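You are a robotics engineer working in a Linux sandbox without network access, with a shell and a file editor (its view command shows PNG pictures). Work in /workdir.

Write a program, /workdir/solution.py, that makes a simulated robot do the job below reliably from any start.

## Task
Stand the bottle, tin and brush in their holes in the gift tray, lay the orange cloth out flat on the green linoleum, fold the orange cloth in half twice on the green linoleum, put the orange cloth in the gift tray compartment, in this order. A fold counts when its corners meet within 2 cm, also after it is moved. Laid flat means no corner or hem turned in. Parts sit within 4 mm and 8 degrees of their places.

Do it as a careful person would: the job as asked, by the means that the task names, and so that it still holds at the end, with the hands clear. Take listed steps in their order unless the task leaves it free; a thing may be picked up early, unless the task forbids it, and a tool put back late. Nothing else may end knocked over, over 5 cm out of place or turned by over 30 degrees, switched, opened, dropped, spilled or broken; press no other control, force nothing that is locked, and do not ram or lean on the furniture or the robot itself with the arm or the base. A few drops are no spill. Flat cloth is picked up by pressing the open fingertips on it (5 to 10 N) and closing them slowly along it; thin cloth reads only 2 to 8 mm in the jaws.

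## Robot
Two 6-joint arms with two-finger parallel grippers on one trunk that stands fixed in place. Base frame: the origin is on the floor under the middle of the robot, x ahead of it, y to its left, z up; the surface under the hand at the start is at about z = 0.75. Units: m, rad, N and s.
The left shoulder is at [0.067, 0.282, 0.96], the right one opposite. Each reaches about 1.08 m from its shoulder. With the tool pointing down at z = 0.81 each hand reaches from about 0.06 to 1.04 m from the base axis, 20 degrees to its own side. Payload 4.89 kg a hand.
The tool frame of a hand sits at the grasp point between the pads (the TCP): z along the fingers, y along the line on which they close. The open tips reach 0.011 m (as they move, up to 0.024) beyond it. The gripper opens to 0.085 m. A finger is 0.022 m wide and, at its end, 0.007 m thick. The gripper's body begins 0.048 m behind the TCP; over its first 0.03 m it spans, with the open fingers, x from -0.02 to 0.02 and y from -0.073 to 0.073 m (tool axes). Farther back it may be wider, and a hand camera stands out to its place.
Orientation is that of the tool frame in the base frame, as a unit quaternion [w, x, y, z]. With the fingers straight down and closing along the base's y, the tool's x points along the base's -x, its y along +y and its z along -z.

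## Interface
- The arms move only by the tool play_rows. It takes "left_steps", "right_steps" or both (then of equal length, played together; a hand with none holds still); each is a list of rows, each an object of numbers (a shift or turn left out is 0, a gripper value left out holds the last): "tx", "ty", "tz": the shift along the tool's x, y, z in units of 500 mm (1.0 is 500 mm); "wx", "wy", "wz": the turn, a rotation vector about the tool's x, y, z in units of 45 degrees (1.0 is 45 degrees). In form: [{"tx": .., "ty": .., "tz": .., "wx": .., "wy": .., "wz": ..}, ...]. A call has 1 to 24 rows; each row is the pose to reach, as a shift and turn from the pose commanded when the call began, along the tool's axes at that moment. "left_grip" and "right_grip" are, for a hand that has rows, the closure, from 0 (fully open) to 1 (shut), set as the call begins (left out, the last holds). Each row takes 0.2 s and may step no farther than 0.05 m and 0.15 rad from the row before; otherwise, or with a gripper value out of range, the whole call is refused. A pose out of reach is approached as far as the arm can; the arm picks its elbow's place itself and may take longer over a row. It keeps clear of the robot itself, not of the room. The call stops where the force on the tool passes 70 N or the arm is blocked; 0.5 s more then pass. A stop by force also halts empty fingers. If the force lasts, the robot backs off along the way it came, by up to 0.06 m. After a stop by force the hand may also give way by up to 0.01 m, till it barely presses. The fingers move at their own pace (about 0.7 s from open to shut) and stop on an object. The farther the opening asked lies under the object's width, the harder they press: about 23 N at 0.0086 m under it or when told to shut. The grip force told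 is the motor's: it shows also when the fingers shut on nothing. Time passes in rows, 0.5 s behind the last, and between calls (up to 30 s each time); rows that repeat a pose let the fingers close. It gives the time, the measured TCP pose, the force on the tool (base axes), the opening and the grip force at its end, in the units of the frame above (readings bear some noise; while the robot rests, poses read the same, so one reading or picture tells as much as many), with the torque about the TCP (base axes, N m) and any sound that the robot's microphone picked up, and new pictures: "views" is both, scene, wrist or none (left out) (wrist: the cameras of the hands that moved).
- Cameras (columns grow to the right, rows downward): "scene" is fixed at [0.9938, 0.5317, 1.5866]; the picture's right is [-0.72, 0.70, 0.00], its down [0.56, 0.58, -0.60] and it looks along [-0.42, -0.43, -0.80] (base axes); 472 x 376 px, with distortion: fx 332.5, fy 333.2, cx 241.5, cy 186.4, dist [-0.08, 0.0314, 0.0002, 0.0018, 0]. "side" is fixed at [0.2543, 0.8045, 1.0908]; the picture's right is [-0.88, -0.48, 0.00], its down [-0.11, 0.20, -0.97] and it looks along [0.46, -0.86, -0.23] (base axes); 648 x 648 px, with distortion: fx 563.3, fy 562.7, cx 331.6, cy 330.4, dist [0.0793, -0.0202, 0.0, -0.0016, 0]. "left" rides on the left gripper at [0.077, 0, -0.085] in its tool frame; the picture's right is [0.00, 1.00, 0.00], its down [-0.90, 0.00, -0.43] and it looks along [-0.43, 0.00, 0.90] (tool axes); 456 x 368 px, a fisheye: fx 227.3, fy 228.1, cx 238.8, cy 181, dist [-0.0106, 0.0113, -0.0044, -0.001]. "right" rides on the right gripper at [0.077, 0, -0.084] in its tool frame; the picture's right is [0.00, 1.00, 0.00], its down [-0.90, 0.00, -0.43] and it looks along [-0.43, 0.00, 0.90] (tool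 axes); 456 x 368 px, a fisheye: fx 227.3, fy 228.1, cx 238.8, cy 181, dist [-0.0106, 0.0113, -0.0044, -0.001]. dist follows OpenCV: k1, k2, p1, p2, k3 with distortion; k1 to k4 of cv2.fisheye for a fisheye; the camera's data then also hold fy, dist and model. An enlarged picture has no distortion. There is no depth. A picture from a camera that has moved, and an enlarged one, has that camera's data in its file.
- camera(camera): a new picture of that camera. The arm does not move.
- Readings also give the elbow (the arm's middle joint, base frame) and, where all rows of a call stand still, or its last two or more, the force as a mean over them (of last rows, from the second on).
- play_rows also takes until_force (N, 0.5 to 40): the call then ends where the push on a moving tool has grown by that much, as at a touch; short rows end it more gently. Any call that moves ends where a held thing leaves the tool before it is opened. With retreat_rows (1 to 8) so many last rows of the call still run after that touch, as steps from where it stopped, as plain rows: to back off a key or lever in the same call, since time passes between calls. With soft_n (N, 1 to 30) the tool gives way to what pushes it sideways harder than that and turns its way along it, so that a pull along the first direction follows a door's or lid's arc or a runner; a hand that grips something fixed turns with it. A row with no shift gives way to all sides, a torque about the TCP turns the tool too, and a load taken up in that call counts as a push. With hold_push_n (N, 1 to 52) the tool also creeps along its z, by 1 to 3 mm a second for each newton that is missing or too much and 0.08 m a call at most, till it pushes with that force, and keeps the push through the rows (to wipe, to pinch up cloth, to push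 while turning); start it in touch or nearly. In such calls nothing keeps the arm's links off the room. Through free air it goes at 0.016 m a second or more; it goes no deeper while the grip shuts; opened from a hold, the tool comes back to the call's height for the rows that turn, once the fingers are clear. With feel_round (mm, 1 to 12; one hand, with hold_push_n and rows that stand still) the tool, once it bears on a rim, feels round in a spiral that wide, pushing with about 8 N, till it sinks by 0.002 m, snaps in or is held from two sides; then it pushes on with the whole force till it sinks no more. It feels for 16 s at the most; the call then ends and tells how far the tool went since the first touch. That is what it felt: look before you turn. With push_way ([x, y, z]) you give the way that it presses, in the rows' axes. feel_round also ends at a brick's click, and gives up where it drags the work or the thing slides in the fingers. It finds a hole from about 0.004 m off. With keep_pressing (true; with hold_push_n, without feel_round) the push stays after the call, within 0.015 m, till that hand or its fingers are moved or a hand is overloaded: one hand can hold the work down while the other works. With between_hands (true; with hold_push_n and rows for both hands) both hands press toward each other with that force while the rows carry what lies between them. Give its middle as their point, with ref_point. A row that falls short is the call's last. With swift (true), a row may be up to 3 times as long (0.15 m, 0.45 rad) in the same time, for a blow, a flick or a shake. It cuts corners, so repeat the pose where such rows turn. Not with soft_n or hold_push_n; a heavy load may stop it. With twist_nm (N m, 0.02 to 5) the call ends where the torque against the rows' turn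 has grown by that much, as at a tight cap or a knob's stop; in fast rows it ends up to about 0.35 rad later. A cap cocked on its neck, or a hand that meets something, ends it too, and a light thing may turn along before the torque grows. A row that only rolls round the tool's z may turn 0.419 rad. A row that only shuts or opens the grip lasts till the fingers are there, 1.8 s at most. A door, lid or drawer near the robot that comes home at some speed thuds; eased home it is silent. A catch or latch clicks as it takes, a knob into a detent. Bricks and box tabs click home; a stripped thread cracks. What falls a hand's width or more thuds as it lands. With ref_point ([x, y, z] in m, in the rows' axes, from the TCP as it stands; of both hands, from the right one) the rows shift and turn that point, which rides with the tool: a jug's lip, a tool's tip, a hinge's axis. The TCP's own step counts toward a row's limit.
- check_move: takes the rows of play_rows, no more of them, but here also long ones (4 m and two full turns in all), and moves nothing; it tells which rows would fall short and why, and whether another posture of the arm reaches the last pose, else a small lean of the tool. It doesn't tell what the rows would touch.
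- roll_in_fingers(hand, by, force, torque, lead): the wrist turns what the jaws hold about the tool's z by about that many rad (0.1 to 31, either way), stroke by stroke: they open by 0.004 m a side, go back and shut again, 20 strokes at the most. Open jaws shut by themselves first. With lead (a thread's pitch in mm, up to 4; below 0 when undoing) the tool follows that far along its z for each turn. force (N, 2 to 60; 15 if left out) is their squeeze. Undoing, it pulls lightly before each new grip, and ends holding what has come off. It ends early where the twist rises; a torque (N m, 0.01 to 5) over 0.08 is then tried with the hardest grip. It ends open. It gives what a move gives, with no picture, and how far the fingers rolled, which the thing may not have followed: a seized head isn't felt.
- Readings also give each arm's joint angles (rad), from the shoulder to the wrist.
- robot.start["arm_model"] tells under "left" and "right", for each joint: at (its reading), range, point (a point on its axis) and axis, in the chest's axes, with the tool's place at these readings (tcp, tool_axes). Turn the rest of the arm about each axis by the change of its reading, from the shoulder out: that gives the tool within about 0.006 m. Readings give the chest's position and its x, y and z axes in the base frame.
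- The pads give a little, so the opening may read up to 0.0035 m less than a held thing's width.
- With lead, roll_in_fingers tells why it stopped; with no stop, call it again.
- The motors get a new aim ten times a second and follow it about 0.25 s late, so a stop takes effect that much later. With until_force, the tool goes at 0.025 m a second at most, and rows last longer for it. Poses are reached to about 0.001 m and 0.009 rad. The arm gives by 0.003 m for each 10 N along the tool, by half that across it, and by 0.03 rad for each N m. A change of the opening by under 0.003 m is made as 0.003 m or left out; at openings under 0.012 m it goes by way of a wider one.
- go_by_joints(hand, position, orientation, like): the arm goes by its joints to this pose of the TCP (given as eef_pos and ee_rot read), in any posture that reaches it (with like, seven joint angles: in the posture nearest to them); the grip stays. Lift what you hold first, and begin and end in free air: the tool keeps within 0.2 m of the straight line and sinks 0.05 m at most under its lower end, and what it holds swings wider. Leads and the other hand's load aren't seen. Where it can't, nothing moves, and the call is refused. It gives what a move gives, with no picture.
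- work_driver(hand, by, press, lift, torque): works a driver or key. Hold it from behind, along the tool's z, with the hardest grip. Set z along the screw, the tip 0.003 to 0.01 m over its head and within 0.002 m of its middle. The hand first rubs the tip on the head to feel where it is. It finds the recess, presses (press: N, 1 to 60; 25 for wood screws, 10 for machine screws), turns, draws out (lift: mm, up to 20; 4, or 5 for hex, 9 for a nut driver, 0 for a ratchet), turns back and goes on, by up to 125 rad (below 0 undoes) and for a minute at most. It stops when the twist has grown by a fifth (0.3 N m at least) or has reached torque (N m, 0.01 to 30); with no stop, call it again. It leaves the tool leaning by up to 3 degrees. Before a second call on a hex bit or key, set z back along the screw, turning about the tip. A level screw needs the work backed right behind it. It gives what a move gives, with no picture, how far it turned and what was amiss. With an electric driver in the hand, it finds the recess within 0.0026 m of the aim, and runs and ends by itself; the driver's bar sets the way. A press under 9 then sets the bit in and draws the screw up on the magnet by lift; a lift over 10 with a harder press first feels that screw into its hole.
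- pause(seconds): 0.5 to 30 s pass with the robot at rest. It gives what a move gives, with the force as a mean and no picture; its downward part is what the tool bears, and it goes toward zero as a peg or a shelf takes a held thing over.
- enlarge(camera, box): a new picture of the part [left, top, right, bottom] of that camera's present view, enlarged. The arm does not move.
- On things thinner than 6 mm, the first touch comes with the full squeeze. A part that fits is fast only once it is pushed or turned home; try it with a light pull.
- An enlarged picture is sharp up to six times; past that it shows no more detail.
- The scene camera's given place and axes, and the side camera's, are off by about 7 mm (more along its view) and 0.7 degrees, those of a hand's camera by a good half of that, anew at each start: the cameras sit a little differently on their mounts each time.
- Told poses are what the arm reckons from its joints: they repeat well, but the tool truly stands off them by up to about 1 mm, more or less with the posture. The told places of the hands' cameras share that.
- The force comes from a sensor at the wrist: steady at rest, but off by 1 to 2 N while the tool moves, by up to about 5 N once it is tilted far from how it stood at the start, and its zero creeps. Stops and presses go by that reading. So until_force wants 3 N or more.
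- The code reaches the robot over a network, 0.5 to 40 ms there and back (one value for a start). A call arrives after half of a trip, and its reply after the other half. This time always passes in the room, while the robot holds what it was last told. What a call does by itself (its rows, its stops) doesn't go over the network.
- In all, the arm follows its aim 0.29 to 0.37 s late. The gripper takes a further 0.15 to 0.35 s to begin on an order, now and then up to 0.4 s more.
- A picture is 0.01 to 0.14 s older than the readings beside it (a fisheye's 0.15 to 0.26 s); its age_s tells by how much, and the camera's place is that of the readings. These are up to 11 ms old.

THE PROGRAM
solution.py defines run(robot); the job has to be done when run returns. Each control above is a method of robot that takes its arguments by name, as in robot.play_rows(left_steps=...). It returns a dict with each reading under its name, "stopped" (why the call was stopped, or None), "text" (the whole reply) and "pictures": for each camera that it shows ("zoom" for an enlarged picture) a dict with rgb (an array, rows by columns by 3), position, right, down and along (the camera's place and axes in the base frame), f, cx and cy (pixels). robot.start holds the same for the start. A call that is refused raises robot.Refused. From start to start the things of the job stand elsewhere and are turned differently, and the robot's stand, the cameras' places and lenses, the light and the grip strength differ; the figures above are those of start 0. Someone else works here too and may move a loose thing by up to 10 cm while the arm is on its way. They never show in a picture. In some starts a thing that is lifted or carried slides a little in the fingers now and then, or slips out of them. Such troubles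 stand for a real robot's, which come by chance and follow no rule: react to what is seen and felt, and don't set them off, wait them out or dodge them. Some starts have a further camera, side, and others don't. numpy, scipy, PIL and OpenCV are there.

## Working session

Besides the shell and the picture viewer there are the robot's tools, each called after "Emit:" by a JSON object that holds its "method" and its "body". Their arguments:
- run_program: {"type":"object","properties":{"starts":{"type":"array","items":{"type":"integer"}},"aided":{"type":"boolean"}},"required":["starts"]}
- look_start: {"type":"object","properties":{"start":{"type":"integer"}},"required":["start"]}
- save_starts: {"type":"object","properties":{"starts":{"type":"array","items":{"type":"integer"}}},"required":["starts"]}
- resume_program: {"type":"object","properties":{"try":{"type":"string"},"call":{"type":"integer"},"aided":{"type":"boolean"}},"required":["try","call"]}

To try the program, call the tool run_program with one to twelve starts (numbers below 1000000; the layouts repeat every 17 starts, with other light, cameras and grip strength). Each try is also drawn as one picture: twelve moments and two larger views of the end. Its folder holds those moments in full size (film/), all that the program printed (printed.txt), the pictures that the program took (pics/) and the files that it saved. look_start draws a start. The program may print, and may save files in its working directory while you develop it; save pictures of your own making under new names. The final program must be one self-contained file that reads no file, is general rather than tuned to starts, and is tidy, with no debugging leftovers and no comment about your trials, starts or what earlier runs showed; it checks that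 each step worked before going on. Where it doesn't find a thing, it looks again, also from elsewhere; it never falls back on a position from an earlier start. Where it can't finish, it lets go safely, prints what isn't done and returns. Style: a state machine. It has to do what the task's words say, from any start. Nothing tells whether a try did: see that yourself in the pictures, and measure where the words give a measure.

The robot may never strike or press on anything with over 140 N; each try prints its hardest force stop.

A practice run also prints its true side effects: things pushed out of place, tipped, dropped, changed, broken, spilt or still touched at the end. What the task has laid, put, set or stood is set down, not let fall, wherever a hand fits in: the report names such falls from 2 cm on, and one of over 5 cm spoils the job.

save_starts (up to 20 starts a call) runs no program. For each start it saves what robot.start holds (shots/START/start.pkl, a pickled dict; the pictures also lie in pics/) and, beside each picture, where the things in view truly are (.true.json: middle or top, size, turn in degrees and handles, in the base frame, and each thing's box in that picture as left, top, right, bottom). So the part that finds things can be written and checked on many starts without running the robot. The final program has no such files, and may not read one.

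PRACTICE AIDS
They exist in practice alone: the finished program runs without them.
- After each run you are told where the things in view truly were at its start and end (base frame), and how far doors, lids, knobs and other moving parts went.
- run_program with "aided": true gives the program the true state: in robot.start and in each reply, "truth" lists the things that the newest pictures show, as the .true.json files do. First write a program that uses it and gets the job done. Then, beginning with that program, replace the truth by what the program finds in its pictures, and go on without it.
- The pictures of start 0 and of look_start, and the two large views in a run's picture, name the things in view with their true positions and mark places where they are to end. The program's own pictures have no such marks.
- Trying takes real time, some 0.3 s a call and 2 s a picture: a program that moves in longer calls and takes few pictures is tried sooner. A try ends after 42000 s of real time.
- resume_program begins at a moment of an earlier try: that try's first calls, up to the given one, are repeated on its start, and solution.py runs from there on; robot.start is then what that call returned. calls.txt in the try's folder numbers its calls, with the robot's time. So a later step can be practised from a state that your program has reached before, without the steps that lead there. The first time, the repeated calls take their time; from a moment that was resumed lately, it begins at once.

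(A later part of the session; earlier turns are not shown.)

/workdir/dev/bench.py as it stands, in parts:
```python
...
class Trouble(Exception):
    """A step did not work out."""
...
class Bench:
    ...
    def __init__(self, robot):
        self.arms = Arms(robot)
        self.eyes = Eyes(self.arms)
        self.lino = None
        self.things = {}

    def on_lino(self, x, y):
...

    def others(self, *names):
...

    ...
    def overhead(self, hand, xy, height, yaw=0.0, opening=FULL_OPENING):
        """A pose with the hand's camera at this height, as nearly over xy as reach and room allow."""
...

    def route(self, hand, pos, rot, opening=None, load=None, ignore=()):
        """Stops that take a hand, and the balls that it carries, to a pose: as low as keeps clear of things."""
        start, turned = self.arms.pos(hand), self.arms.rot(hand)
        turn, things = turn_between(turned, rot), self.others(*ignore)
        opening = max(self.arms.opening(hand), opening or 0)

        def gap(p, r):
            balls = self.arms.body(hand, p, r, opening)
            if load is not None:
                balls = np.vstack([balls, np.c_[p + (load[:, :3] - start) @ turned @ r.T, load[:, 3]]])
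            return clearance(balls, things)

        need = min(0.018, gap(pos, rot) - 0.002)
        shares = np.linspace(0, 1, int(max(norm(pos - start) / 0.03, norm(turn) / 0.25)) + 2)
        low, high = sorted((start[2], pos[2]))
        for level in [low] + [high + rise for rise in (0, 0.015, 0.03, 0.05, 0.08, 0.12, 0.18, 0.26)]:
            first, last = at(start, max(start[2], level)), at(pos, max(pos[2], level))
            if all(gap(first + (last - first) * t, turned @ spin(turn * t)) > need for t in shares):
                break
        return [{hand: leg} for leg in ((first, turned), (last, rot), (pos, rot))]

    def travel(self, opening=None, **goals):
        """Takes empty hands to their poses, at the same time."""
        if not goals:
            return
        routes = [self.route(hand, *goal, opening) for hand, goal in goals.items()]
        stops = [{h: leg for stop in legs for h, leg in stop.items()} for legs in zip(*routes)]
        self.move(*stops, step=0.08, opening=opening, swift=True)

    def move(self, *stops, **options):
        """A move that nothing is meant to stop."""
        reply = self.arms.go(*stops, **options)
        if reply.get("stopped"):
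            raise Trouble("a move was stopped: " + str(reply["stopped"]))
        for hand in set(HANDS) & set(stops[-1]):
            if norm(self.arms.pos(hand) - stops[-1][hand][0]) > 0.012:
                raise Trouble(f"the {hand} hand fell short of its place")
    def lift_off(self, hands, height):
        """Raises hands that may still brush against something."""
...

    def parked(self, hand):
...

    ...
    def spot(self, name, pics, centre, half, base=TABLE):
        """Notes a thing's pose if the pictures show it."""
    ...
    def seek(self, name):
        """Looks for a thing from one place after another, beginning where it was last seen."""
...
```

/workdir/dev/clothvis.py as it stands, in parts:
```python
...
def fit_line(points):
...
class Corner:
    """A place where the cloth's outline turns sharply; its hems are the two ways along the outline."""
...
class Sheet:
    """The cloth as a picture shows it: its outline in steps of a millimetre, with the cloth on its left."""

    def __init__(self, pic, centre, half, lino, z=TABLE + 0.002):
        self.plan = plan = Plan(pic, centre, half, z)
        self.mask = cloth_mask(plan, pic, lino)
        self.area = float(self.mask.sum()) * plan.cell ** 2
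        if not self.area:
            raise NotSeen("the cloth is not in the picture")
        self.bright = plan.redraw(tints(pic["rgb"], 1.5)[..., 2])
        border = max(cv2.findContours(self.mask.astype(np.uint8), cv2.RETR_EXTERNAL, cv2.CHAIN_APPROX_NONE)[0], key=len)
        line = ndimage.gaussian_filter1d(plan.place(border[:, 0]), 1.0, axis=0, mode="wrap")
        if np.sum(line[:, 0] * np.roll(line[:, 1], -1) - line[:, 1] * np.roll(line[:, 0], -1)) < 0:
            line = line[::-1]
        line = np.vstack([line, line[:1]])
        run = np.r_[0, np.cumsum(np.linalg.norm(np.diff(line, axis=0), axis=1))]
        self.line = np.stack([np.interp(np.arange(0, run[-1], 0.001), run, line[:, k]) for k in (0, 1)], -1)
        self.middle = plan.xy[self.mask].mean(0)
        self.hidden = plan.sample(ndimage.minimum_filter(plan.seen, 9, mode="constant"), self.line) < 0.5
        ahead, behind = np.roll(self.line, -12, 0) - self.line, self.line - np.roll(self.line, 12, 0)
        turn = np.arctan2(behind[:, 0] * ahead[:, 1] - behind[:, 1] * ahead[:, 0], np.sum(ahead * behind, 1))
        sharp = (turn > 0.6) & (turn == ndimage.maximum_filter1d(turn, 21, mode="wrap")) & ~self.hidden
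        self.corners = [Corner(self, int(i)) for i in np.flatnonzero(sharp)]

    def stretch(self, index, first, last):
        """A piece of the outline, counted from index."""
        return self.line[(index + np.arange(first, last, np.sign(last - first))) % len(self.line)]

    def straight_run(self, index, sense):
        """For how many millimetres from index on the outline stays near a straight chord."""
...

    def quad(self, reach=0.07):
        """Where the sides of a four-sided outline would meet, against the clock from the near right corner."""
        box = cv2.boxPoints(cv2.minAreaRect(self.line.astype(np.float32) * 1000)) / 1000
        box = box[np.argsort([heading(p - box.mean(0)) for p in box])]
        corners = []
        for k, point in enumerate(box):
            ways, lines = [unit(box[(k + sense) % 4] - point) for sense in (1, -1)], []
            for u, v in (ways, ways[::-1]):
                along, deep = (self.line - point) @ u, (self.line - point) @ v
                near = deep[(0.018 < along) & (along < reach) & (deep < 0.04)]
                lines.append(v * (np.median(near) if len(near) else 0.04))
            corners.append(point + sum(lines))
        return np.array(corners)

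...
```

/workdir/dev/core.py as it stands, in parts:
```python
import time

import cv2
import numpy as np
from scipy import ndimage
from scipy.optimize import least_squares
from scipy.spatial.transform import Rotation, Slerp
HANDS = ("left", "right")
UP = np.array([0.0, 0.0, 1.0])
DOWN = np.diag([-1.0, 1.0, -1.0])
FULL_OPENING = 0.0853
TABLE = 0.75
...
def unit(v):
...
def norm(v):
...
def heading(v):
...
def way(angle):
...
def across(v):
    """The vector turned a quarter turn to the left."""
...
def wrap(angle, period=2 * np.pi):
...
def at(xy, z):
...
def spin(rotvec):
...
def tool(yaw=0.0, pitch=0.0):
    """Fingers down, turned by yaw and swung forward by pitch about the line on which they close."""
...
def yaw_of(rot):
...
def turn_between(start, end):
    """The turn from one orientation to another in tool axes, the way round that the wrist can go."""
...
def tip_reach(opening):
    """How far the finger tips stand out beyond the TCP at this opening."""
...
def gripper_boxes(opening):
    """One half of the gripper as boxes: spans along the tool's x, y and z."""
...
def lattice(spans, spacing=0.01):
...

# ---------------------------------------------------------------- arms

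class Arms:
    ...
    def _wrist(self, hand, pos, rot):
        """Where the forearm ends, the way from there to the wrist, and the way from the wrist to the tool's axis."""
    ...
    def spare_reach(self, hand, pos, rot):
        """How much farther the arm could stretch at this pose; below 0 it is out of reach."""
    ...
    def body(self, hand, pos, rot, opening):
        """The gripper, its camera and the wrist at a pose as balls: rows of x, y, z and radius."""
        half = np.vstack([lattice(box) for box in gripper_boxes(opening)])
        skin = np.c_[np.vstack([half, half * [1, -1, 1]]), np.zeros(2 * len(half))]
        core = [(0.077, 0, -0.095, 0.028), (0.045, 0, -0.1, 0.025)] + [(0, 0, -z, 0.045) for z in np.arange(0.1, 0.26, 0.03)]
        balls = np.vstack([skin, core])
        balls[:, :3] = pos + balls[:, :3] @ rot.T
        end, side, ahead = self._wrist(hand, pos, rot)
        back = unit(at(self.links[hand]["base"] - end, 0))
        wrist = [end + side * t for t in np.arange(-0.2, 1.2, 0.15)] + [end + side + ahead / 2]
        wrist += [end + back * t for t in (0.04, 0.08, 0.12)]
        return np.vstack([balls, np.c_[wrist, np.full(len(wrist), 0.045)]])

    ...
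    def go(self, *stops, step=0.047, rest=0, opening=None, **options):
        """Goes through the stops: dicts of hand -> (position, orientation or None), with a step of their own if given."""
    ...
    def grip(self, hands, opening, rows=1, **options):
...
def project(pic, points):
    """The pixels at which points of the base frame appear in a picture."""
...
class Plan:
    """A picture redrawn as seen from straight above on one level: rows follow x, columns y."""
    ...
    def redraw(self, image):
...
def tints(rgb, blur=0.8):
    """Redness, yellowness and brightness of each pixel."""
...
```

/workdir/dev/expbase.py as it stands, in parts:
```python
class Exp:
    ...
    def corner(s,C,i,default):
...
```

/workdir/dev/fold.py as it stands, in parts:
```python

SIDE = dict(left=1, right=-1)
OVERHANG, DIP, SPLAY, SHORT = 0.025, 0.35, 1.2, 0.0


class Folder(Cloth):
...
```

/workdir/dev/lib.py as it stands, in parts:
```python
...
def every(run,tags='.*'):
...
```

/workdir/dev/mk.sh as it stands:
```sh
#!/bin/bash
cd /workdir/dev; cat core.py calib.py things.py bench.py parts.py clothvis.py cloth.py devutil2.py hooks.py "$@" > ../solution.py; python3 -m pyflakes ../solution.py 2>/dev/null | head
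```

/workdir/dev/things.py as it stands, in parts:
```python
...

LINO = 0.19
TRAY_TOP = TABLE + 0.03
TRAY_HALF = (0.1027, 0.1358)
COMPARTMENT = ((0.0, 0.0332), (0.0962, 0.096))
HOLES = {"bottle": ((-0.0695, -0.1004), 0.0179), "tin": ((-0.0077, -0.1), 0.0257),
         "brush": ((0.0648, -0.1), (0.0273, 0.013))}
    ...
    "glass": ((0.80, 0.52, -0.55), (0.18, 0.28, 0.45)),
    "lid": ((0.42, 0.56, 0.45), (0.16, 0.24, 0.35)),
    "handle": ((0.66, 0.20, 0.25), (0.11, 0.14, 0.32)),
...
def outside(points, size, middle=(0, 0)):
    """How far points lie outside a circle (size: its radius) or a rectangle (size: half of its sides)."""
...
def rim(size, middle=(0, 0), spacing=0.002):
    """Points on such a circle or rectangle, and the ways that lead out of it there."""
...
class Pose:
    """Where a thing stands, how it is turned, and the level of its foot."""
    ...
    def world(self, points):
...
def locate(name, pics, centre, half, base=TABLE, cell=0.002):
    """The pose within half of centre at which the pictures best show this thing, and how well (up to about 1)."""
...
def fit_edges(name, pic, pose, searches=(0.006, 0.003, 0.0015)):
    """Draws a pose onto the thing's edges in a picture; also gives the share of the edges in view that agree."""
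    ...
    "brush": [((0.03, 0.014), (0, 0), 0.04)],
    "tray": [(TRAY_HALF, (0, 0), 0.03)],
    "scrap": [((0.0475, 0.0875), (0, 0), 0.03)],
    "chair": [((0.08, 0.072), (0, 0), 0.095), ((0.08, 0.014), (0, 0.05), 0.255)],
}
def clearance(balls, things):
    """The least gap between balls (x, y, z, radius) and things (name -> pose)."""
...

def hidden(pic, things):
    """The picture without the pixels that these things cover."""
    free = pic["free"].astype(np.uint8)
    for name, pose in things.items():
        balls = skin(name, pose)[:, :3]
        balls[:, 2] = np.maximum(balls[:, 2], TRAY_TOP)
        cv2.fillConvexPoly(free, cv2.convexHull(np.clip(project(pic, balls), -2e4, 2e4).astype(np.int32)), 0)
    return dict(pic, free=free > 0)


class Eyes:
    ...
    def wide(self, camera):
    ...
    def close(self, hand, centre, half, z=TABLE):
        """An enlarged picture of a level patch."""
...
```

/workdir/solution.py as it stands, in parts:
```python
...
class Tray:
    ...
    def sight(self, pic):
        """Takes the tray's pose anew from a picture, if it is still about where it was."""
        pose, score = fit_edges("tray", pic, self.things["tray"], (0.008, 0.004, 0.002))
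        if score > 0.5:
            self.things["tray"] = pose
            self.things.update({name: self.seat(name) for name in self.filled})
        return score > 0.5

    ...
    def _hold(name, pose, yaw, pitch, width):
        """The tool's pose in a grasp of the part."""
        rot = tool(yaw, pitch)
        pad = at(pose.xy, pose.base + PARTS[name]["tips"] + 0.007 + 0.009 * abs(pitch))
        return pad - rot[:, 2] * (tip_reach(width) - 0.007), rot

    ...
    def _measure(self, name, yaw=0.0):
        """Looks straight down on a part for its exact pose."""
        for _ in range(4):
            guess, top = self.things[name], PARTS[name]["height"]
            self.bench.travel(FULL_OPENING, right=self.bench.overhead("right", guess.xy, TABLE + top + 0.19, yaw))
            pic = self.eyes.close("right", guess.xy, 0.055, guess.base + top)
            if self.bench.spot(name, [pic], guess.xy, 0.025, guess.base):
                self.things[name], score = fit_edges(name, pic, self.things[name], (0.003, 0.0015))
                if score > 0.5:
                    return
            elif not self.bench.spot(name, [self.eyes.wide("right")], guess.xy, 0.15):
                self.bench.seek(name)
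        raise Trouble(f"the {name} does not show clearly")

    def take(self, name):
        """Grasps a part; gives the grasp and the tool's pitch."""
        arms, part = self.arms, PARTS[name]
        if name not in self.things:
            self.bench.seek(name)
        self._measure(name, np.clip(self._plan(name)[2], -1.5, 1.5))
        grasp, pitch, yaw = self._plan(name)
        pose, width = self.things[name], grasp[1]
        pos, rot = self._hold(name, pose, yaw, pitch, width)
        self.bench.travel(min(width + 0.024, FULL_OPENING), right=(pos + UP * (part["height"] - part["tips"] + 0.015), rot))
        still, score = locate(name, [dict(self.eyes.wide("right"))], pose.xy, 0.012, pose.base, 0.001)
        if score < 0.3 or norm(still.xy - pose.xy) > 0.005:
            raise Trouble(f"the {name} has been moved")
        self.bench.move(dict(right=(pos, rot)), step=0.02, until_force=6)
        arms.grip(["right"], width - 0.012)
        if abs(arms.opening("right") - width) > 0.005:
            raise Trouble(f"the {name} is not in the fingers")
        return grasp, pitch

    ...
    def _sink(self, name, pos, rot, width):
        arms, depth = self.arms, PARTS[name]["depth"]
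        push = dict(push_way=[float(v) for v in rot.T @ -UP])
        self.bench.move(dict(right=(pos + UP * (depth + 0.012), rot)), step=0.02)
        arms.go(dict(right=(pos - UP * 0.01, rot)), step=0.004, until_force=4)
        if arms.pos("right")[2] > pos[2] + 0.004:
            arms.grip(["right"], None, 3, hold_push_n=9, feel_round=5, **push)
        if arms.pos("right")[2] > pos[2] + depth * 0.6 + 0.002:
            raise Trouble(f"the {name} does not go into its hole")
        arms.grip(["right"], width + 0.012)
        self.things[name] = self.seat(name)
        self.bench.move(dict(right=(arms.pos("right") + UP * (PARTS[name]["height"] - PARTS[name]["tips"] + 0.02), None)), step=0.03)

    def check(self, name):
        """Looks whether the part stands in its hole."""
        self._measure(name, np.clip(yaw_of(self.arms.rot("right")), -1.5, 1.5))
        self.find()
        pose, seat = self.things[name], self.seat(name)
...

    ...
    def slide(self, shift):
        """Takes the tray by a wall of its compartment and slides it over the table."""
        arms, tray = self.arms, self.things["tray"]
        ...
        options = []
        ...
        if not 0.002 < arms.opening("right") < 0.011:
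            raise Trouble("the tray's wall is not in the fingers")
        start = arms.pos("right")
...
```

```bash
cd /workdir/dev; mkdir -p old; cp *.py old/; python3 - <<'E'
s=open('core.py').read()
s=s.replace('''import time

import cv2''','''import time
from collections import Counter, namedtuple
from enum import Enum
from functools import lru_cache

import cv2''')
s=s.replace('''UP = np.array([0.0, 0.0, 1.0])
''','''SIDE = dict(left=1, right=-1)
UP = np.array([0.0, 0.0, 1.0])
AHEAD = np.array([1.0, 0.0])
''')
s=s.replace('''# ---------------------------------------------------------------- arms
''','''@lru_cache(maxsize=None)
def gripper_balls(opening):
    """The gripper and its camera as balls in the tool's axes: rows of x, y, z and radius."""
    half = np.vstack([lattice(box) for box in gripper_boxes(opening)])
    skin = np.c_[np.vstack([half, half * [1, -1, 1]]), np.zeros(2 * len(half))]
    shaft = [(0, 0, -z, 0.045) for z in np.arange(0.1, 0.26, 0.03)]
    return np.vstack([skin, (0.077, 0, -0.095, 0.028), (0.045, 0, -0.1, 0.025), shaft])


def placed(balls, pos, rot):
    return np.c_[pos + balls[:, :3] @ rot.T, balls[:, 3]]


# ---------------------------------------------------------------- arms
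''')
a=s.index('        half = np.vstack([lattice(box) for box in gripper_boxes(opening)])\n        skin = np.c_[np.vstack([half, half * [1, -1, 1]]), np.zeros(2 * len(half))]\n        core')
b=s.index('        end, side, ahead = self._wrist(hand, pos, rot)')
s=s[:a]+s[b:]
s=s.replace('return np.vstack([balls, np.c_[wrist, np.full(len(wrist), 0.045)]])','return np.vstack([placed(gripper_balls(round(opening, 3)), pos, rot), np.c_[wrist, np.full(len(wrist), 0.045)]])')
open('core.py','w').write(s)

s=open('things.py').read()
s=s.replace('"lid": ((0.42, 0.56, 0.45), (0.16, 0.24, 0.35))','"lid": ((0.42, 0.58, 0.42), (0.17, 0.28, 0.42))')
s=s.replace('''def hidden(pic, things):
    """The picture without the pixels that these things cover."""
    free = pic["free"].astype(np.uint8)
    for name, pose in things.items():
        balls = skin(name, pose)[:, :3]
        balls[:, 2] = np.maximum(balls[:, 2], TRAY_TOP)
        cv2.fillConvexPoly(free, cv2.convexHull(np.clip(project(pic, balls), -2e4, 2e4).astype(np.int32)), 0)
''','''def hidden(pic, skins):
    """The picture without the pixels that things with these skins cover above the tray."""
    free = pic["free"].astype(np.uint8)
    for balls in skins:
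        pixels = project(pic, np.c_[balls[:, :2], np.maximum(balls[:, 2], TRAY_TOP)])
        cv2.fillConvexPoly(free, cv2.convexHull(np.clip(pixels, -2e4, 2e4).astype(np.int32)), 0)
''')
s=s.replace('''LINO = 0.19
''','''LINO = 0.19
CLOTH = 0.28
''')
s=s.replace('''    "tray": [(TRAY_HALF, (0, 0), 0.03)],
''','''    "tray": [(TRAY_HALF, (0, 0), 0.03)],
    "stack": [((CLOTH / 4, CLOTH / 4), (0, 0), 0.015)],
''')
open('things.py','w').write(s)

s=open('bench.py').read()
s=s.replace('''        self.lino = None
''','''        self.lino = self.edge = None
''')
a=s.index('    def route('); b=s.index('    def travel(')
s=s[:a]+'''    def route(self, hand, pos, rot, opening=None, load=None, ignore=()):
        """Stops that take a hand to a pose as low as keeps clear of things; a load (balls in the tool's axes)
        goes round tall things rather than over them."""
        start, turned = self.arms.pos(hand), self.arms.rot(hand)
        things, opening = self.others(*ignore), max(self.arms.opening(hand), opening or 0)

        def gap(p, r):
            least = clearance(self.arms.body(hand, p, r, opening), things)
            return least if load is None else min(least, clearance(placed(load, p, r), things) + 0.008)

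        def clear(one, other, ends):
            shift, turn = other[0] - one[0], turn_between(one[1], other[1])
            for t in np.linspace(0, 1, int(max(norm(shift) / 0.025, norm(turn) / 0.25)) + 2):
                p, r = one[0] + shift * t, one[1] @ spin(turn * t)
                if gap(p, r) < min(0.018, *(least + 0.2 * norm(p - end) for end, least in ends)):
                    return False
            return True

        low, high = sorted((start[2], pos[2]))
        levels = [low] * (load is None) + [high + rise for rise in (0, 0.015, 0.03, 0.05, 0.08, 0.12, 0.18, 0.26)]
        detours = [(0.5, side, part) for side in (0,) for part in (0.5,)]
        if load is not None:
            detours = [(share, side, part) for side in (0, 0.04, -0.04, 0.08, -0.08, 0.13, -0.13)
                       for share in (0.5, 0.15, 0.85) for part in (0.5, 0, 1)]
        aside, turn = at(across(unit((pos - start)[:2])), 0), turn_between(turned, rot)
        for level in levels:
            first, last = (at(start, max(start[2], level)), turned), (at(pos, max(pos[2], level)), rot)
            ends = [(p, max(gap(p, r), 0.002) - 0.002) for p, r in (first, last)]
            for share, side, part in detours:
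                via = (first[0] + (last[0] - first[0]) * share + aside * side, turned @ spin(turn * part))
                reached = not side or self.arms.spare_reach(hand, *via) > 0.005
                if reached and clear(first, via, ends) and clear(via, last, ends):
                    return [{hand: leg} for leg in (first, via, last, (pos, rot))]
        raise Trouble(f"there is no free way for the {hand} hand")

'''+s[b:]
s=s.replace("detours = [(0.5, side, part) for side in (0,) for part in (0.5,)]","detours = [(0.5, 0, 0.5)]")
s+='''
    def find_edge(self):
        """Measures where the table ends in front of the linoleum."""
        centre, half = self.on_lino(-LINO - 0.04, 0.04), (0.06, 0.12)
        self.travel(FULL_OPENING, left=self.overhead("left", centre + (0.04, 0), 1.05), right=self.parked("right"))
        pic = self.eyes.close("left", centre, half)
        plan = Plan(pic, centre, half, TABLE, 0.0005)
        image = plan.redraw(tints(pic["rgb"], 0.7)) @ np.array([2, 2, 1], np.float32)
        rise, x = np.abs(np.median(image[6:] - image[:-6], 1)), plan.xy[3:-3, 0, 0]
        rise[x > self.lino[0] - LINO - 0.007] = 0
        if rise.max() < 0.08:
            raise Trouble("the table's edge is not to be seen")
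        self.edge = float(x[(rise > 0.6 * rise.max()) & (rise == ndimage.maximum_filter1d(rise, 13))].max())
'''
open('bench.py','w').write(s)
E
cat > parts.py <<'E'


# ---------------------------------------------------------------- the tray and its parts

# Height, depth of the hole, height of the finger tips in the grasp, and the grasps: (turn against the thing, width).
PARTS = {
    "bottle": dict(height=0.089, depth=0.022, tips=0.030, grasps=[(0, 0.035)]),
    "tin": dict(height=0.03, depth=0.012, tips=0.016, grasps=[(0, 0.05)]),
    "brush": dict(height=0.04, depth=0.018, tips=0.024, grasps=[(0, 0.028), (np.pi / 2, 0.06)]),
}
TRAY_FLOOR = TABLE + 0.005
HOVER = 0.014

Grasp = namedtuple("Grasp", "name turn width pitch")


class Tray:
    """Stands the parts in the gift tray and slides it about, all with the right hand."""

    def __init__(self, bench):
        self.bench, self.arms, self.eyes, self.things = bench, bench.arms, bench.eyes, bench.things
        self.filled = []
        self.grasp = self.load = None
        self.shifted = np.zeros(2)

    def seat(self, name, tray=None):
        tray = tray or self.things["tray"]
        return Pose(tray.world(HOLES[name][0]), tray.yaw, TRAY_TOP - PARTS[name]["depth"])

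    def _note(self, tray):
        self.things.update({name: self.seat(name, tray) for name in self.filled}, tray=tray)

    def sight(self, pic):
        """Takes the tray's pose anew from a picture, if it is still about where it was."""
        skins = [skin(name, self.things[name]) for name in self.filled]
        if self.grasp:
            skins.append(placed(self.load, self.arms.pos("right"), self.arms.rot("right")))
        pose, score = fit_edges("tray", hidden(pic, skins), self.things["tray"], (0.008, 0.004, 0.002))
        if score > 0.42:
            self._note(pose)
        return score > 0.42

    def find(self):
        if "tray" not in self.things or not self.sight(self.eyes.wide("right")):
            self.bench.seek("tray")
            self._note(self.things["tray"])

    # ---- parts

    def _level(self, name, xy):
        """The level on which a part at this place stands."""
        local = self.things["tray"].local(xy)
        if norm(local - HOLES[name][0]) < 0.005:
            return self.seat(name).base
        if outside(local, COMPARTMENT[1], COMPARTMENT[0]) < 0:
            return TRAY_FLOOR
        return TRAY_TOP if outside(local, TRAY_HALF) < 0 else TABLE

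    def _measure(self, name, yaw=0.0):
        """Looks straight down on a part for its exact pose."""
        for _ in range(5):
            if name not in self.things:
                self.bench.seek(name)
            guess, top = self.things[name], PARTS[name]["height"]
            guess.base = self._level(name, guess.xy)
            self.bench.travel(FULL_OPENING, right=self.bench.overhead("right", guess.xy, guess.base + top + 0.18, yaw))
            pic = self.eyes.close("right", guess.xy, 0.055, guess.base + top)
            if self.bench.spot(name, [pic], guess.xy, 0.025, guess.base):
                self.things[name], score = fit_edges(name, pic, self.things[name], (0.003, 0.0015))
                if score > 0.42 and self._level(name, self.things[name].xy) == guess.base:
                    return
            elif not self.bench.spot(name, [self.eyes.wide("right")], guess.xy, 0.15):
                self.bench.seek(name)
        raise Trouble(f"the {name} does not show clearly")

    @staticmethod
    def _hold(grasp, pose, yaw):
        """The tool's pose in a grasp of the part."""
        rot = tool(yaw, grasp.pitch)
        pad = at(pose.xy, pose.base + PARTS[grasp.name]["tips"] + 0.007 + 0.009 * abs(grasp.pitch))
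        return pad - rot[:, 2] * (tip_reach(grasp.width) - 0.007), rot

    def _best_yaw(self, grasp, pose, spare, things):
        yaws = np.arange(-1.8, 1.81, 0.3)
        if grasp.name == "brush":
            yaws = [y for y in wrap(pose.yaw + grasp.turn + np.array([0, np.pi])) if abs(y) < 2.2]

        def worth(yaw):
            pos, rot = self._hold(grasp, pose, yaw)
            reach = self.arms.spare_reach("right", pos + UP * 0.05, rot)
            return min(self.bench.room("right", pos, rot, grasp.width + spare, things), 2 * reach) - 0.001 * abs(yaw)

        return max((worth(yaw), yaw) for yaw in yaws)

    def _plan(self, name):
        """The roomiest grasp for taking a part and setting it in, and the tool's yaw at the part."""
        pose, plans = self.things[name], []
        around = self.bench.others(name, *["tray"] * (pose.base != TABLE))
        for pitch in (0, 0.15, -0.15, 0.3, 0.45):
            for rank, (turn, width) in enumerate(PARTS[name]["grasps"]):
                grasp = Grasp(name, turn, width, pitch)
                take = self._best_yaw(grasp, pose, 0.024, around)
                give = self._best_yaw(grasp, self.seat(name), 0.012, self.bench.others(name, "tray"))
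                plans.append((min(take[0], give[0]) - 0.02 * abs(pitch) - 0.004 * rank, grasp, take[1]))
            if max(plans)[0] > 0.011:
                break
        return max(plans)[1:]

    def take(self, name):
        arms, part = self.arms, PARTS[name]
        if name not in self.things:
            self.bench.seek(name)
        self._measure(name, np.clip(self._plan(name)[1], -1.5, 1.5))
        grasp, yaw = self._plan(name)
        pose = self.things[name]
        pos, rot = self._hold(grasp, pose, yaw)
        above = pos + UP * (part["height"] - part["tips"] + 0.015)
        self.bench.travel(min(grasp.width + 0.024, FULL_OPENING), right=(above, rot))
        still, score = locate(name, [self.eyes.wide("right")], pose.xy, 0.025, pose.base, 0.001)
        if score < 0.28 or norm(still.xy - pose.xy) > (0.022 if name == "brush" else 0.007):
            raise Trouble(f"the {name} has been moved")
        self.bench.move(dict(right=(pos, rot)), step=0.02, until_force=6)
        arms.grip(["right"], grasp.width - 0.012)
        if abs(arms.opening("right") - grasp.width) > 0.005:
            raise Trouble(f"the {name} is not in the fingers")
        balls = skin(name, pose)
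        self.grasp, self.load = grasp, np.c_[(balls[:, :3] - arms.pos("right")) @ arms.rot("right"), balls[:, 3]]

    def _carry(self, pos, rot):
        self.bench.move(*self.bench.route("right", pos, rot, load=self.load, ignore=[self.grasp.name]), step=0.025)

    def set_in(self):
        """Carries the part in the fingers to its hole and lowers it in."""
        grasp, name = self.grasp, self.grasp.name
        for _ in range(3):
            before = self.things["tray"]
            yaw = self._best_yaw(grasp, self.seat(name), 0.012, self.bench.others(name, "tray"))[1]
            pos, rot = self._hold(grasp, self.seat(name), yaw)
            self._carry(pos + UP * (PARTS[name]["depth"] + HOVER), rot)
            if not self.sight(self.eyes.wide("right")):
                break
            if norm(self.things["tray"].xy - before.xy) < 0.01:
                self.sight(self.eyes.close("right", self.seat(name).xy, 0.09, TRAY_TOP))
                yaw += (self.things["tray"].yaw - before.yaw) * (name == "brush")
                return self._sink(name, *self._hold(grasp, self.seat(name), yaw))
        raise Trouble("the tray is no longer where it was")

    def _sink(self, name, pos, rot):
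        arms, depth = self.arms, PARTS[name]["depth"]
        self.bench.move(dict(right=(pos + UP * (depth + HOVER), rot)), step=0.02)
        arms.go(dict(right=(pos - UP * 0.01, rot)), step=0.004, until_force=4)
        touch = arms.pos("right")[2]
        if touch > pos[2] + 0.7 * depth:
            arms.grip(["right"], None, 3, hold_push_n=9, feel_round=5, push_way=[float(v) for v in rot.T @ -UP])
            if arms.pos("right")[2] > max(pos[2] + 0.7 * depth, touch - 0.005):
                raise Trouble(f"the {name} does not go into its hole")
        self._leave(self.seat(name))

    def _leave(self, pose):
        """Opens the fingers on the part, which now has this pose, and lifts them clear of it."""
        name, width, self.grasp = self.grasp.name, self.grasp.width, None
        self.arms.grip(["right"], width + 0.012)
        self.things[name] = pose
        self.bench.lift_off(["right"], PARTS[name]["height"] - PARTS[name]["tips"] + 0.02)

    def let_go(self):
        """Puts a part that is still in the fingers down in the nearest free place on the table."""
        arms, grasp = self.arms, self.grasp
        if not grasp:
            return
        here = placed(self.load, arms.pos("right"), arms.rot("right"))[:, :2].mean(0)
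        if arms.opening("right") < grasp.width - 0.006:
            self.things[grasp.name], self.grasp = Pose(here), None
            return
        yaw, things = yaw_of(arms.rot("right")), self.bench.others(grasp.name)
        self.bench.lift_off(["right"], max(0, self._hold(grasp, Pose(here, 0, TRAY_TOP + HOVER), yaw)[0][2] - arms.pos("right")[2]))
        if self.bench.spot("tray", [self.eyes.wide("right")], things["tray"].xy, 0.14):
            self._note(self.things["tray"])
            things = self.bench.others(grasp.name)

        def worth(pose):
            room = min(self.bench.room("right", *self._hold(grasp, pose, yaw), grasp.width + 0.024, things),
                       clearance(skin(grasp.name, pose), things) - 0.01, pose.xy[0] - self.bench.lino[0] + LINO - 0.02)
            return room - 0.02 * norm(pose.xy - here)

        pose = max((Pose(here + shift, yaw - grasp.turn) for shift in lattice([(-0.16, 0.16)] * 2, 0.02)), key=worth)
        pos, rot = self._hold(grasp, pose, yaw)
        self._carry(at(pos, arms.pos("right")[2]), rot)
        arms.go(dict(right=(pos - UP * 0.005, rot)), step=0.005, until_force=4)
        self._leave(pose)

    def stands(self, name):
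        """Looks whether the part stands in its hole."""
        self._measure(name, np.clip(yaw_of(self.arms.rot("right")), -1.5, 1.5))
        pose = self.things[name]
        self.filled = [other for other in self.filled if other != name] + [name]
        self.find()
        seat = self.seat(name)
        if norm(pose.xy - seat.xy) > 0.004 or name == "brush" and abs(wrap(pose.yaw - seat.yaw, np.pi)) > 0.12:
            self.filled.remove(name)
            self.things[name] = pose
        return name in self.filled

    # ---- sliding the tray

    def solids(self, tray):
        """The tray at a pose, and the parts that stand in it."""
        return dict({name: self.seat(name, tray) for name in self.filled}, tray=tray)

    def lack_of_reach(self, tray, middles):
        return max(0, 0.012 - min(self.arms.spare_reach("right", at(tray.world(m), 0.85), tool()) for m in middles))

    def free_shift(self, fault):
        """The shortest free slide after which the tray's pose has no fault; failing that, the one with the least."""
        tray, things = self.things["tray"], self.bench.others("tray", *self.filled)
        rim_balls = skin("tray", tray)[::2]
        need = min(0.015, clearance(rim_balls, things) - 0.002)
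        best = (fault(tray), np.zeros(2))
        for angle in np.radians(range(0, 360, 10)):
            for length in np.arange(0.01, 0.26, 0.01):
                shift = way(angle) * length
                balls = rim_balls + (*shift, 0, 0)
                if 0.05 * length > best[0] or clearance(balls, things) < need or balls[:, 0].min() < self.bench.lino[0] - LINO:
                    break
                best = min(best, (fault(Pose(tray.xy + shift, tray.yaw)) + 0.05 * length, shift), key=lambda option: option[0])
        return best[1]

    def slide(self, shift):
        """Takes the tray by a wall of its compartment and slides it over the table."""
        arms, tray, opening = self.arms, self.things["tray"], 0.034
        points, normals = rim(np.add(COMPARTMENT[1], 0.003), COMPARTMENT[0], 0.02)
        options = []
        for point, normal in zip(points, normals):
            if normal[1] >= 0 and abs(across(normal) @ (point - COMPARTMENT[0])) < 0.07:
                for pitch in (0, 0.25, -0.25):
                    rot, xy = tool(wrap(heading(normal @ tray.axes) - np.pi / 2, np.pi), pitch), tray.world(point)
                    pos = at(xy, TABLE + 0.016) - rot[:, 2] * tip_reach(0)
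                    room = min(self.bench.room("right", pos + UP * 0.04, rot, opening, {}),
                               self.bench.room("right", pos, rot, opening, self.bench.others("tray")),
                               self.bench.room("right", pos + at(shift, 0), rot, opening, self.bench.others("tray", *self.filled)))
                    lever = abs(across(unit(shift)) @ (xy - tray.xy))
                    options.append((room - 0.1 * lever - 0.01 * abs(pitch), len(options), point, rot))
        point, rot = max(options)[2:]
        wall = lambda z: (at(self.things["tray"].world(point), z) - rot[:, 2] * tip_reach(0), rot)
        self.bench.travel(FULL_OPENING, right=self.bench.overhead("right", tray.xy, 1.05, np.clip(yaw_of(rot), -1.5, 1.5)),
                          left=self.bench.parked("left"))
        self.find()
        self.bench.travel(opening, right=wall(TRAY_TOP + 0.05))
        if not self.sight(self.eyes.wide("right")) or norm(self.things["tray"].xy - tray.xy) > 0.012:
            raise Trouble("the tray is no longer where it was")
        tray = self.things["tray"]
        self.bench.move(dict(right=wall(TRAY_TOP + 0.008)))
        self.bench.move(dict(right=wall(TABLE + 0.016)), step=0.01, until_force=8)
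        arms.grip(["right"], 0)
        if not 0.002 < arms.opening("right") < 0.011:
            raise Trouble("the tray's wall is not in the fingers")
        start = arms.pos("right")
        arms.go(dict(right=(start + at(shift, 0), None)), step=0.014)
        went = (arms.pos("right") - start)[:2]
        self._note(Pose(tray.xy + went, tray.yaw))
        self.shifted += went
        arms.grip(["right"], 0.026)
        self.bench.lift_off(["right"], 0.08)
        self.find()
        self.shifted += self.things["tray"].xy - tray.xy - went
E
cat fake.py
```

```text
"""a kinematic stand-in for the robot: catches slips of the pen before a real run. Pictures are the start's."""
import numpy as np
from scipy.spatial.transform import Rotation as Rot
class Fake:
    class Refused(Exception): pass
    def __init__(s,k):
        from col import load
        s.start,s.T=load(k); s.start['truth']=list(s.T.values()); s.s={a:b for a,b in s.start.items() if a not in('pictures','arm_model')}; s.widths=[]
    def R(s,h): w,x,y,z=s.s[h+'_ee_rot']; return Rot.from_quat([x,y,z,w]).as_matrix()
    def play_rows(s,**k):
        m=3 if k.get('swift') else 1
        for h in('left','right'):
            if h+'_steps' not in k: assert h+'_grip' not in k,'grip without rows'; continue
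            rows=k[h+'_steps']; assert 1<=len(rows)<=24; R=s.R(h); p=np.array(s.s[h+'_eef_pos']); pt=np.zeros(3); pr=Rot.identity()
            for r in rows:
                t=np.array([r.get(a,0) for a in('tx','ty','tz')])*.5; w=Rot.from_rotvec(np.array([r.get(a,0) for a in('wx','wy','wz')])*np.pi/4)
                assert np.linalg.norm(t-pt)<=.05*m and (pr.inv()*w).magnitude()<=.15*m; pt,pr=t,w
                if hasattr(s,'A') and s.A.spare_reach(h,p+R@t,R@w.as_matrix())<0: print('reach',h,p+R@t)
            s.s[h+'_eef_pos']=list(p+R@t); q=Rot.from_matrix(R@w.as_matrix()).as_quat(); s.s[h+'_ee_rot']=[q[3],*q[:3]]
            if h+'_grip' in k:
                w=0.0853*(1-k[h+'_grip']); s.s[h+'_width']=0.003 if w<0.001 else w+0.012*(len(rows)==1 and w<s.s[h+'_width']-0.02)
        s.s['time']+=len(rows)*.2+.5
        return dict(s.s,text='',stopped=None)
    def camera(s,camera): return dict(s.s,pictures={camera:dict(s.start['pictures'][camera])})
    def enlarge(s,camera,box): return dict(s.s,pictures={'zoom':dict(s.start['pictures'][camera])})
```

```bash
cd /workdir/dev; export PYTHONPATH=$PYTHONPATH:/workdir/dev:/workdir; python3 - <<'E'
s=open('clothvis.py').read()
s=s.replace('''CLOTH = 0.28

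''','''Hold = namedtuple("Hold", "xy inward flaw")

''')
a=s.index('    def quad(')
s=s[:a]+'''    def _quad(self):
        """Where the sides of a four-sided outline would meet, against the clock from the near right corner."""
        box = cv2.boxPoints(cv2.minAreaRect(self.line.astype(np.float32) * 1000)) / 1000
        box = box[np.argsort([heading(p - box.mean(0)) for p in box])]
        corners = []
        for k, point in enumerate(box):
            ways, offsets = [unit(box[(k + sense) % 4] - point) for sense in (1, -1)], []
            for u, v in (ways, ways[::-1]):
                along, deep = (self.line - point) @ u, (self.line - point) @ v
                near = deep[(0.018 < along) & (along < 0.07) & (deep < 0.04)]
                offsets.append(v * (np.median(near) if len(near) else 0.04))
            corners.append(point + sum(offsets))
        return np.array(corners)

    def is_open(self):
        """Whether the cloth lies as a square, though a corner or hem may be turned in."""
        return self.area > 0.84 * CLOTH ** 2 and self.sides.min() > CLOTH - 0.04 and self.sides.max() < CLOTH + 0.012

    def is_flat(self):
        return (self.is_open() and self.area > 0.955 * CLOTH ** 2 and self.sides.min() > CLOTH - 0.012
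                and self.cuts.max() < 0.006 and self.bulge < 0.008 and not self.hidden.any())

    def is_folded(self, length, width):
        """Whether the outline is that of a rectangle whose layers cover one another."""
        sides = np.sort(self.sides)
        fits = lambda two, size: size - 0.018 < two[0] and two[1] < size + 0.009
        return fits(sides[:2], width) and fits(sides[2:], length) and self.area > 0.86 * length * width

    def holds(self):
        """Places at which to take hold: the corners and, as a last choice, other outermost points of the outline."""
        holds = [Hold(c.xy, c.inward, min(c.flaw, 5)) for c in self.corners]
        hull = cv2.convexHull(self.line.astype(np.float32) * 1000)
        for index in range(0, len(self.line), 25):
            xy, along = fit_line(self.stretch(index, -14, 15))
            outermost = cv2.pointPolygonTest(hull, tuple(xy * 1000), True) < 6
            if outermost and not self.hidden[index] and all(norm(xy - hold.xy) > 0.02 for hold in holds):
                holds.append(Hold(self.line[index], across(along), 7))
        return holds

    def hems(self):
        """Hems that lie out between two clean corners, the best first; of each the corner to the left comes first."""
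        hems = []
        for left in self.corners:
            for right in self.corners:
                span = left.xy - right.xy
                facing = min(max(u @ unit(span) for u in right.hems), max(-u @ unit(span) for u in left.hems))
                doubt = max(left.flaw, right.flaw) + (CLOTH - norm(span)) / 0.02
                if CLOTH - 0.05 < norm(span) < CLOTH + 0.015 and span[1] > 0 and facing > 0.9 and doubt < 4:
                    hems.append((doubt - 5 * (left.xy + right.xy)[0], len(hems), left, right))
        return [hem[2:] for hem in sorted(hems)]
'''
s=s.replace('''        self.corners = [Corner(self, int(i)) for i in np.flatnonzero(sharp)]
''','''        self.corners = [Corner(self, int(i)) for i in np.flatnonzero(sharp)]
        self.quad = self._quad()
        sides = np.roll(self.quad, -1, 0) - self.quad
        self.sides = np.linalg.norm(sides, axis=1)
        self.cuts = np.array([np.linalg.norm(self.line - xy, axis=1).min() for xy in self.quad])
        self.bulge = np.abs(np.min([(self.line - xy) @ across(unit(side)) for xy, side in zip(self.quad, sides)], 0)).max()
''')
s=s.replace('''    """The cloth as a picture shows it: its outline in steps of a millimetre, with the cloth on its left."""''','''    """The cloth as a picture shows it: its outline in steps of a millimetre, with the cloth on its left, and the
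    quadrangle nearest to that, with its sides, what is cut off its corners and how far the outline bulges from it."""''')
open('clothvis.py','w').write(s)
E
cat > t14.py <<'E'
from lib import *
for run in sys.argv[1:]:
  for s,n,t,d in every(run,'(look|0).*closel'):
    a=d['args']; T=[x for x in d['truth'] if x['name']=='orange cloth'][0]
    try: sh=Sheet(d['pic'],a[1],a[2],d['lino'])
    except NotSeen: continue
    if T['lies_open']>0.75: print(run,s,n,'lo%.2f a%.3f'%(T['lies_open'],sh.area/CLOTH**2),(sh.sides*1000).round().astype(int),(sh.cuts*1000).round().astype(int),'b%.0f'%(sh.bulge*1000),'z',np.round((np.array(T['own_corners'])[:,2]-.75)*1000).astype(int),'top%d'%((T['top_z']-.75)*1000),int(sh.is_open()),int(sh.is_flat()),len(sh.hems()),int(sh.hidden.any()))
E
python3 t14.py 010 011 012
```

```text
010 34 30 lo0.97 a0.947 [271 275 271 270] [8 4 4 0] b7 z [11  1  1  1] top11 1 0 4 0
010 34 33 lo0.96 a0.542 [210 199 215 199] [3 5 0 1] b4 z [11  1  7  1] top11 0 0 0 1
010 34 34 lo0.96 a0.926 [264 268 268 271] [8 2 3 1] b7 z [11  1  7  1] top11 1 0 4 0
010 34 37 lo0.97 a0.947 [270 274 269 273] [9 1 3 1] b7 z [11  1  7  1] top13 1 0 4 0
010 35 40 lo0.94 a0.927 [260 272 269 275] [4 7 3 3] b7 z [ 1 16  7  5] top19 1 0 2 0
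010 35 43 lo0.94 a0.520 [212 193 208 201] [ 3  2 21  1] b34 z [ 2 16  7  2] top16 0 0 0 1
010 35 44 lo0.94 a0.918 [256 275 260 274] [1 7 3 4] b11 z [ 2 16  7  2] top16 1 0 0 1
010 35 45 lo0.94 a0.921 [256 274 269 274] [1 8 3 4] b6 z [ 2 16  7  2] top16 1 0 2 0
010 36 25 lo0.94 a0.922 [274 274 258 265] [5 2 6 1] b15 z [3 5 1 2] top21 1 0 2 0
010 36 28 lo0.93 a0.525 [206 199 204 198] [1 2 5 1] b4 z [3 4 6 2] top22 0 0 0 1
010 36 29 lo0.93 a0.910 [268 270 255 267] [5 1 2 1] b18 z [3 4 6 2] top22 1 0 2 1
010 36 30 lo0.93 a0.904 [267 269 255 266] [5 0 3 1] b13 z [3 4 6 2] top22 1 0 2 0
010 36 33 lo0.91 a0.526 [211 197 207 195] [1 2 3 1] b5 z [ 3  4 14  2] top21 0 0 0 1
010 36 34 lo0.91 a0.891 [264 264 256 268] [5 1 2 1] b17 z [ 3  4 14  2] top21 1 0 0 1
010 36 35 lo0.91 a0.887 [264 264 255 267] [5 1 2 1] b13 z [ 3  4 14  2] top21 1 0 0 0
010 36 38 lo0.96 a0.955 [271 276 274 272] [1 5 1 6] b4 z [5 1 1 3] top12 1 0 4 0
010 38 25 lo0.98 a0.934 [269 270 269 274] [17  2  3  3] b12 z [2 1 1 1] top13 1 0 2 0
010 38 28 lo0.96 a0.927 [270 273 265 269] [ 1 12  3  4] b9 z [12 17  1 14] top17 1 0 2 0
010 38 31 lo0.99 a0.951 [274 276 270 274] [ 2 13  3  7] b9 z [ 3 17  2 14] top17 1 0 2 0
010 38 34 lo0.98 a0.951 [273 276 267 274] [ 1 13  3  6] b9 z [ 5 17  3 14] top17 1 0 2 0
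010 39 37 lo0.82 a0.797 [222 272 253 259] [19  3  3  6] b22 z [ 1  2 10  9] top24 0 0 3 0
010 39 40 lo0.98 a0.951 [269 272 268 274] [5 4 4 2] b7 z [1 1 1 1] top12 1 0 4 0
010 41 25 lo0.91 a0.904 [269 275 249 275] [6 1 5 4] b11 z [2 1 7 1] top22 1 0 1 0
010 41 28 lo0.97 a0.951 [271 272 269 276] [3 8 1 8] b7 z [15 12 11 14] top16 1 0 2 0
010 41 31 lo0.95 a0.933 [263 276 267 275] [1 8 1 4] b6 z [17 12 11 12] top17 1 0 2 0
010 41 34 lo0.94 a0.932 [263 277 268 274] [2 7 1 4] b6 z [16 12 11 11] top16 1 0 2 0
010 42 48 lo0.90 a0.865 [268 251 248 272] [2 2 9 0] b17 z [ 1  8 11 19] top20 1 0 2 0
010 42 51 lo0.95 a0.927 [268 274 262 276] [2 2 3 0] b7 z [ 1  7 11 19] top19 1 0 4 0
010 43 35 lo0.97 a0.927 [269 268 269 271] [17  5  5  1] b12 z [12  1  1  1] top17 1 0 2 0
010 43 38 lo0.97 a0.943 [269 272 269 274] [ 7 13  3  8] b9 z [ 1 14 13 17] top17 1 0 2 0
010 43 41 lo0.98 a0.947 [274 273 269 274] [ 2 15  5  7] b10 z [ 1 11 10 17] top17 1 0 1 0
010 45 35 lo0.97 a0.941 [271 269 271 273] [5 3 9 1] b6 z [ 2 13  6 12] top13 1 0 2 0
010 45 38 lo0.98 a0.951 [274 271 273 273] [2 3 9 2] b7 z [ 2 13  2  7] top13 1 0 2 0
```

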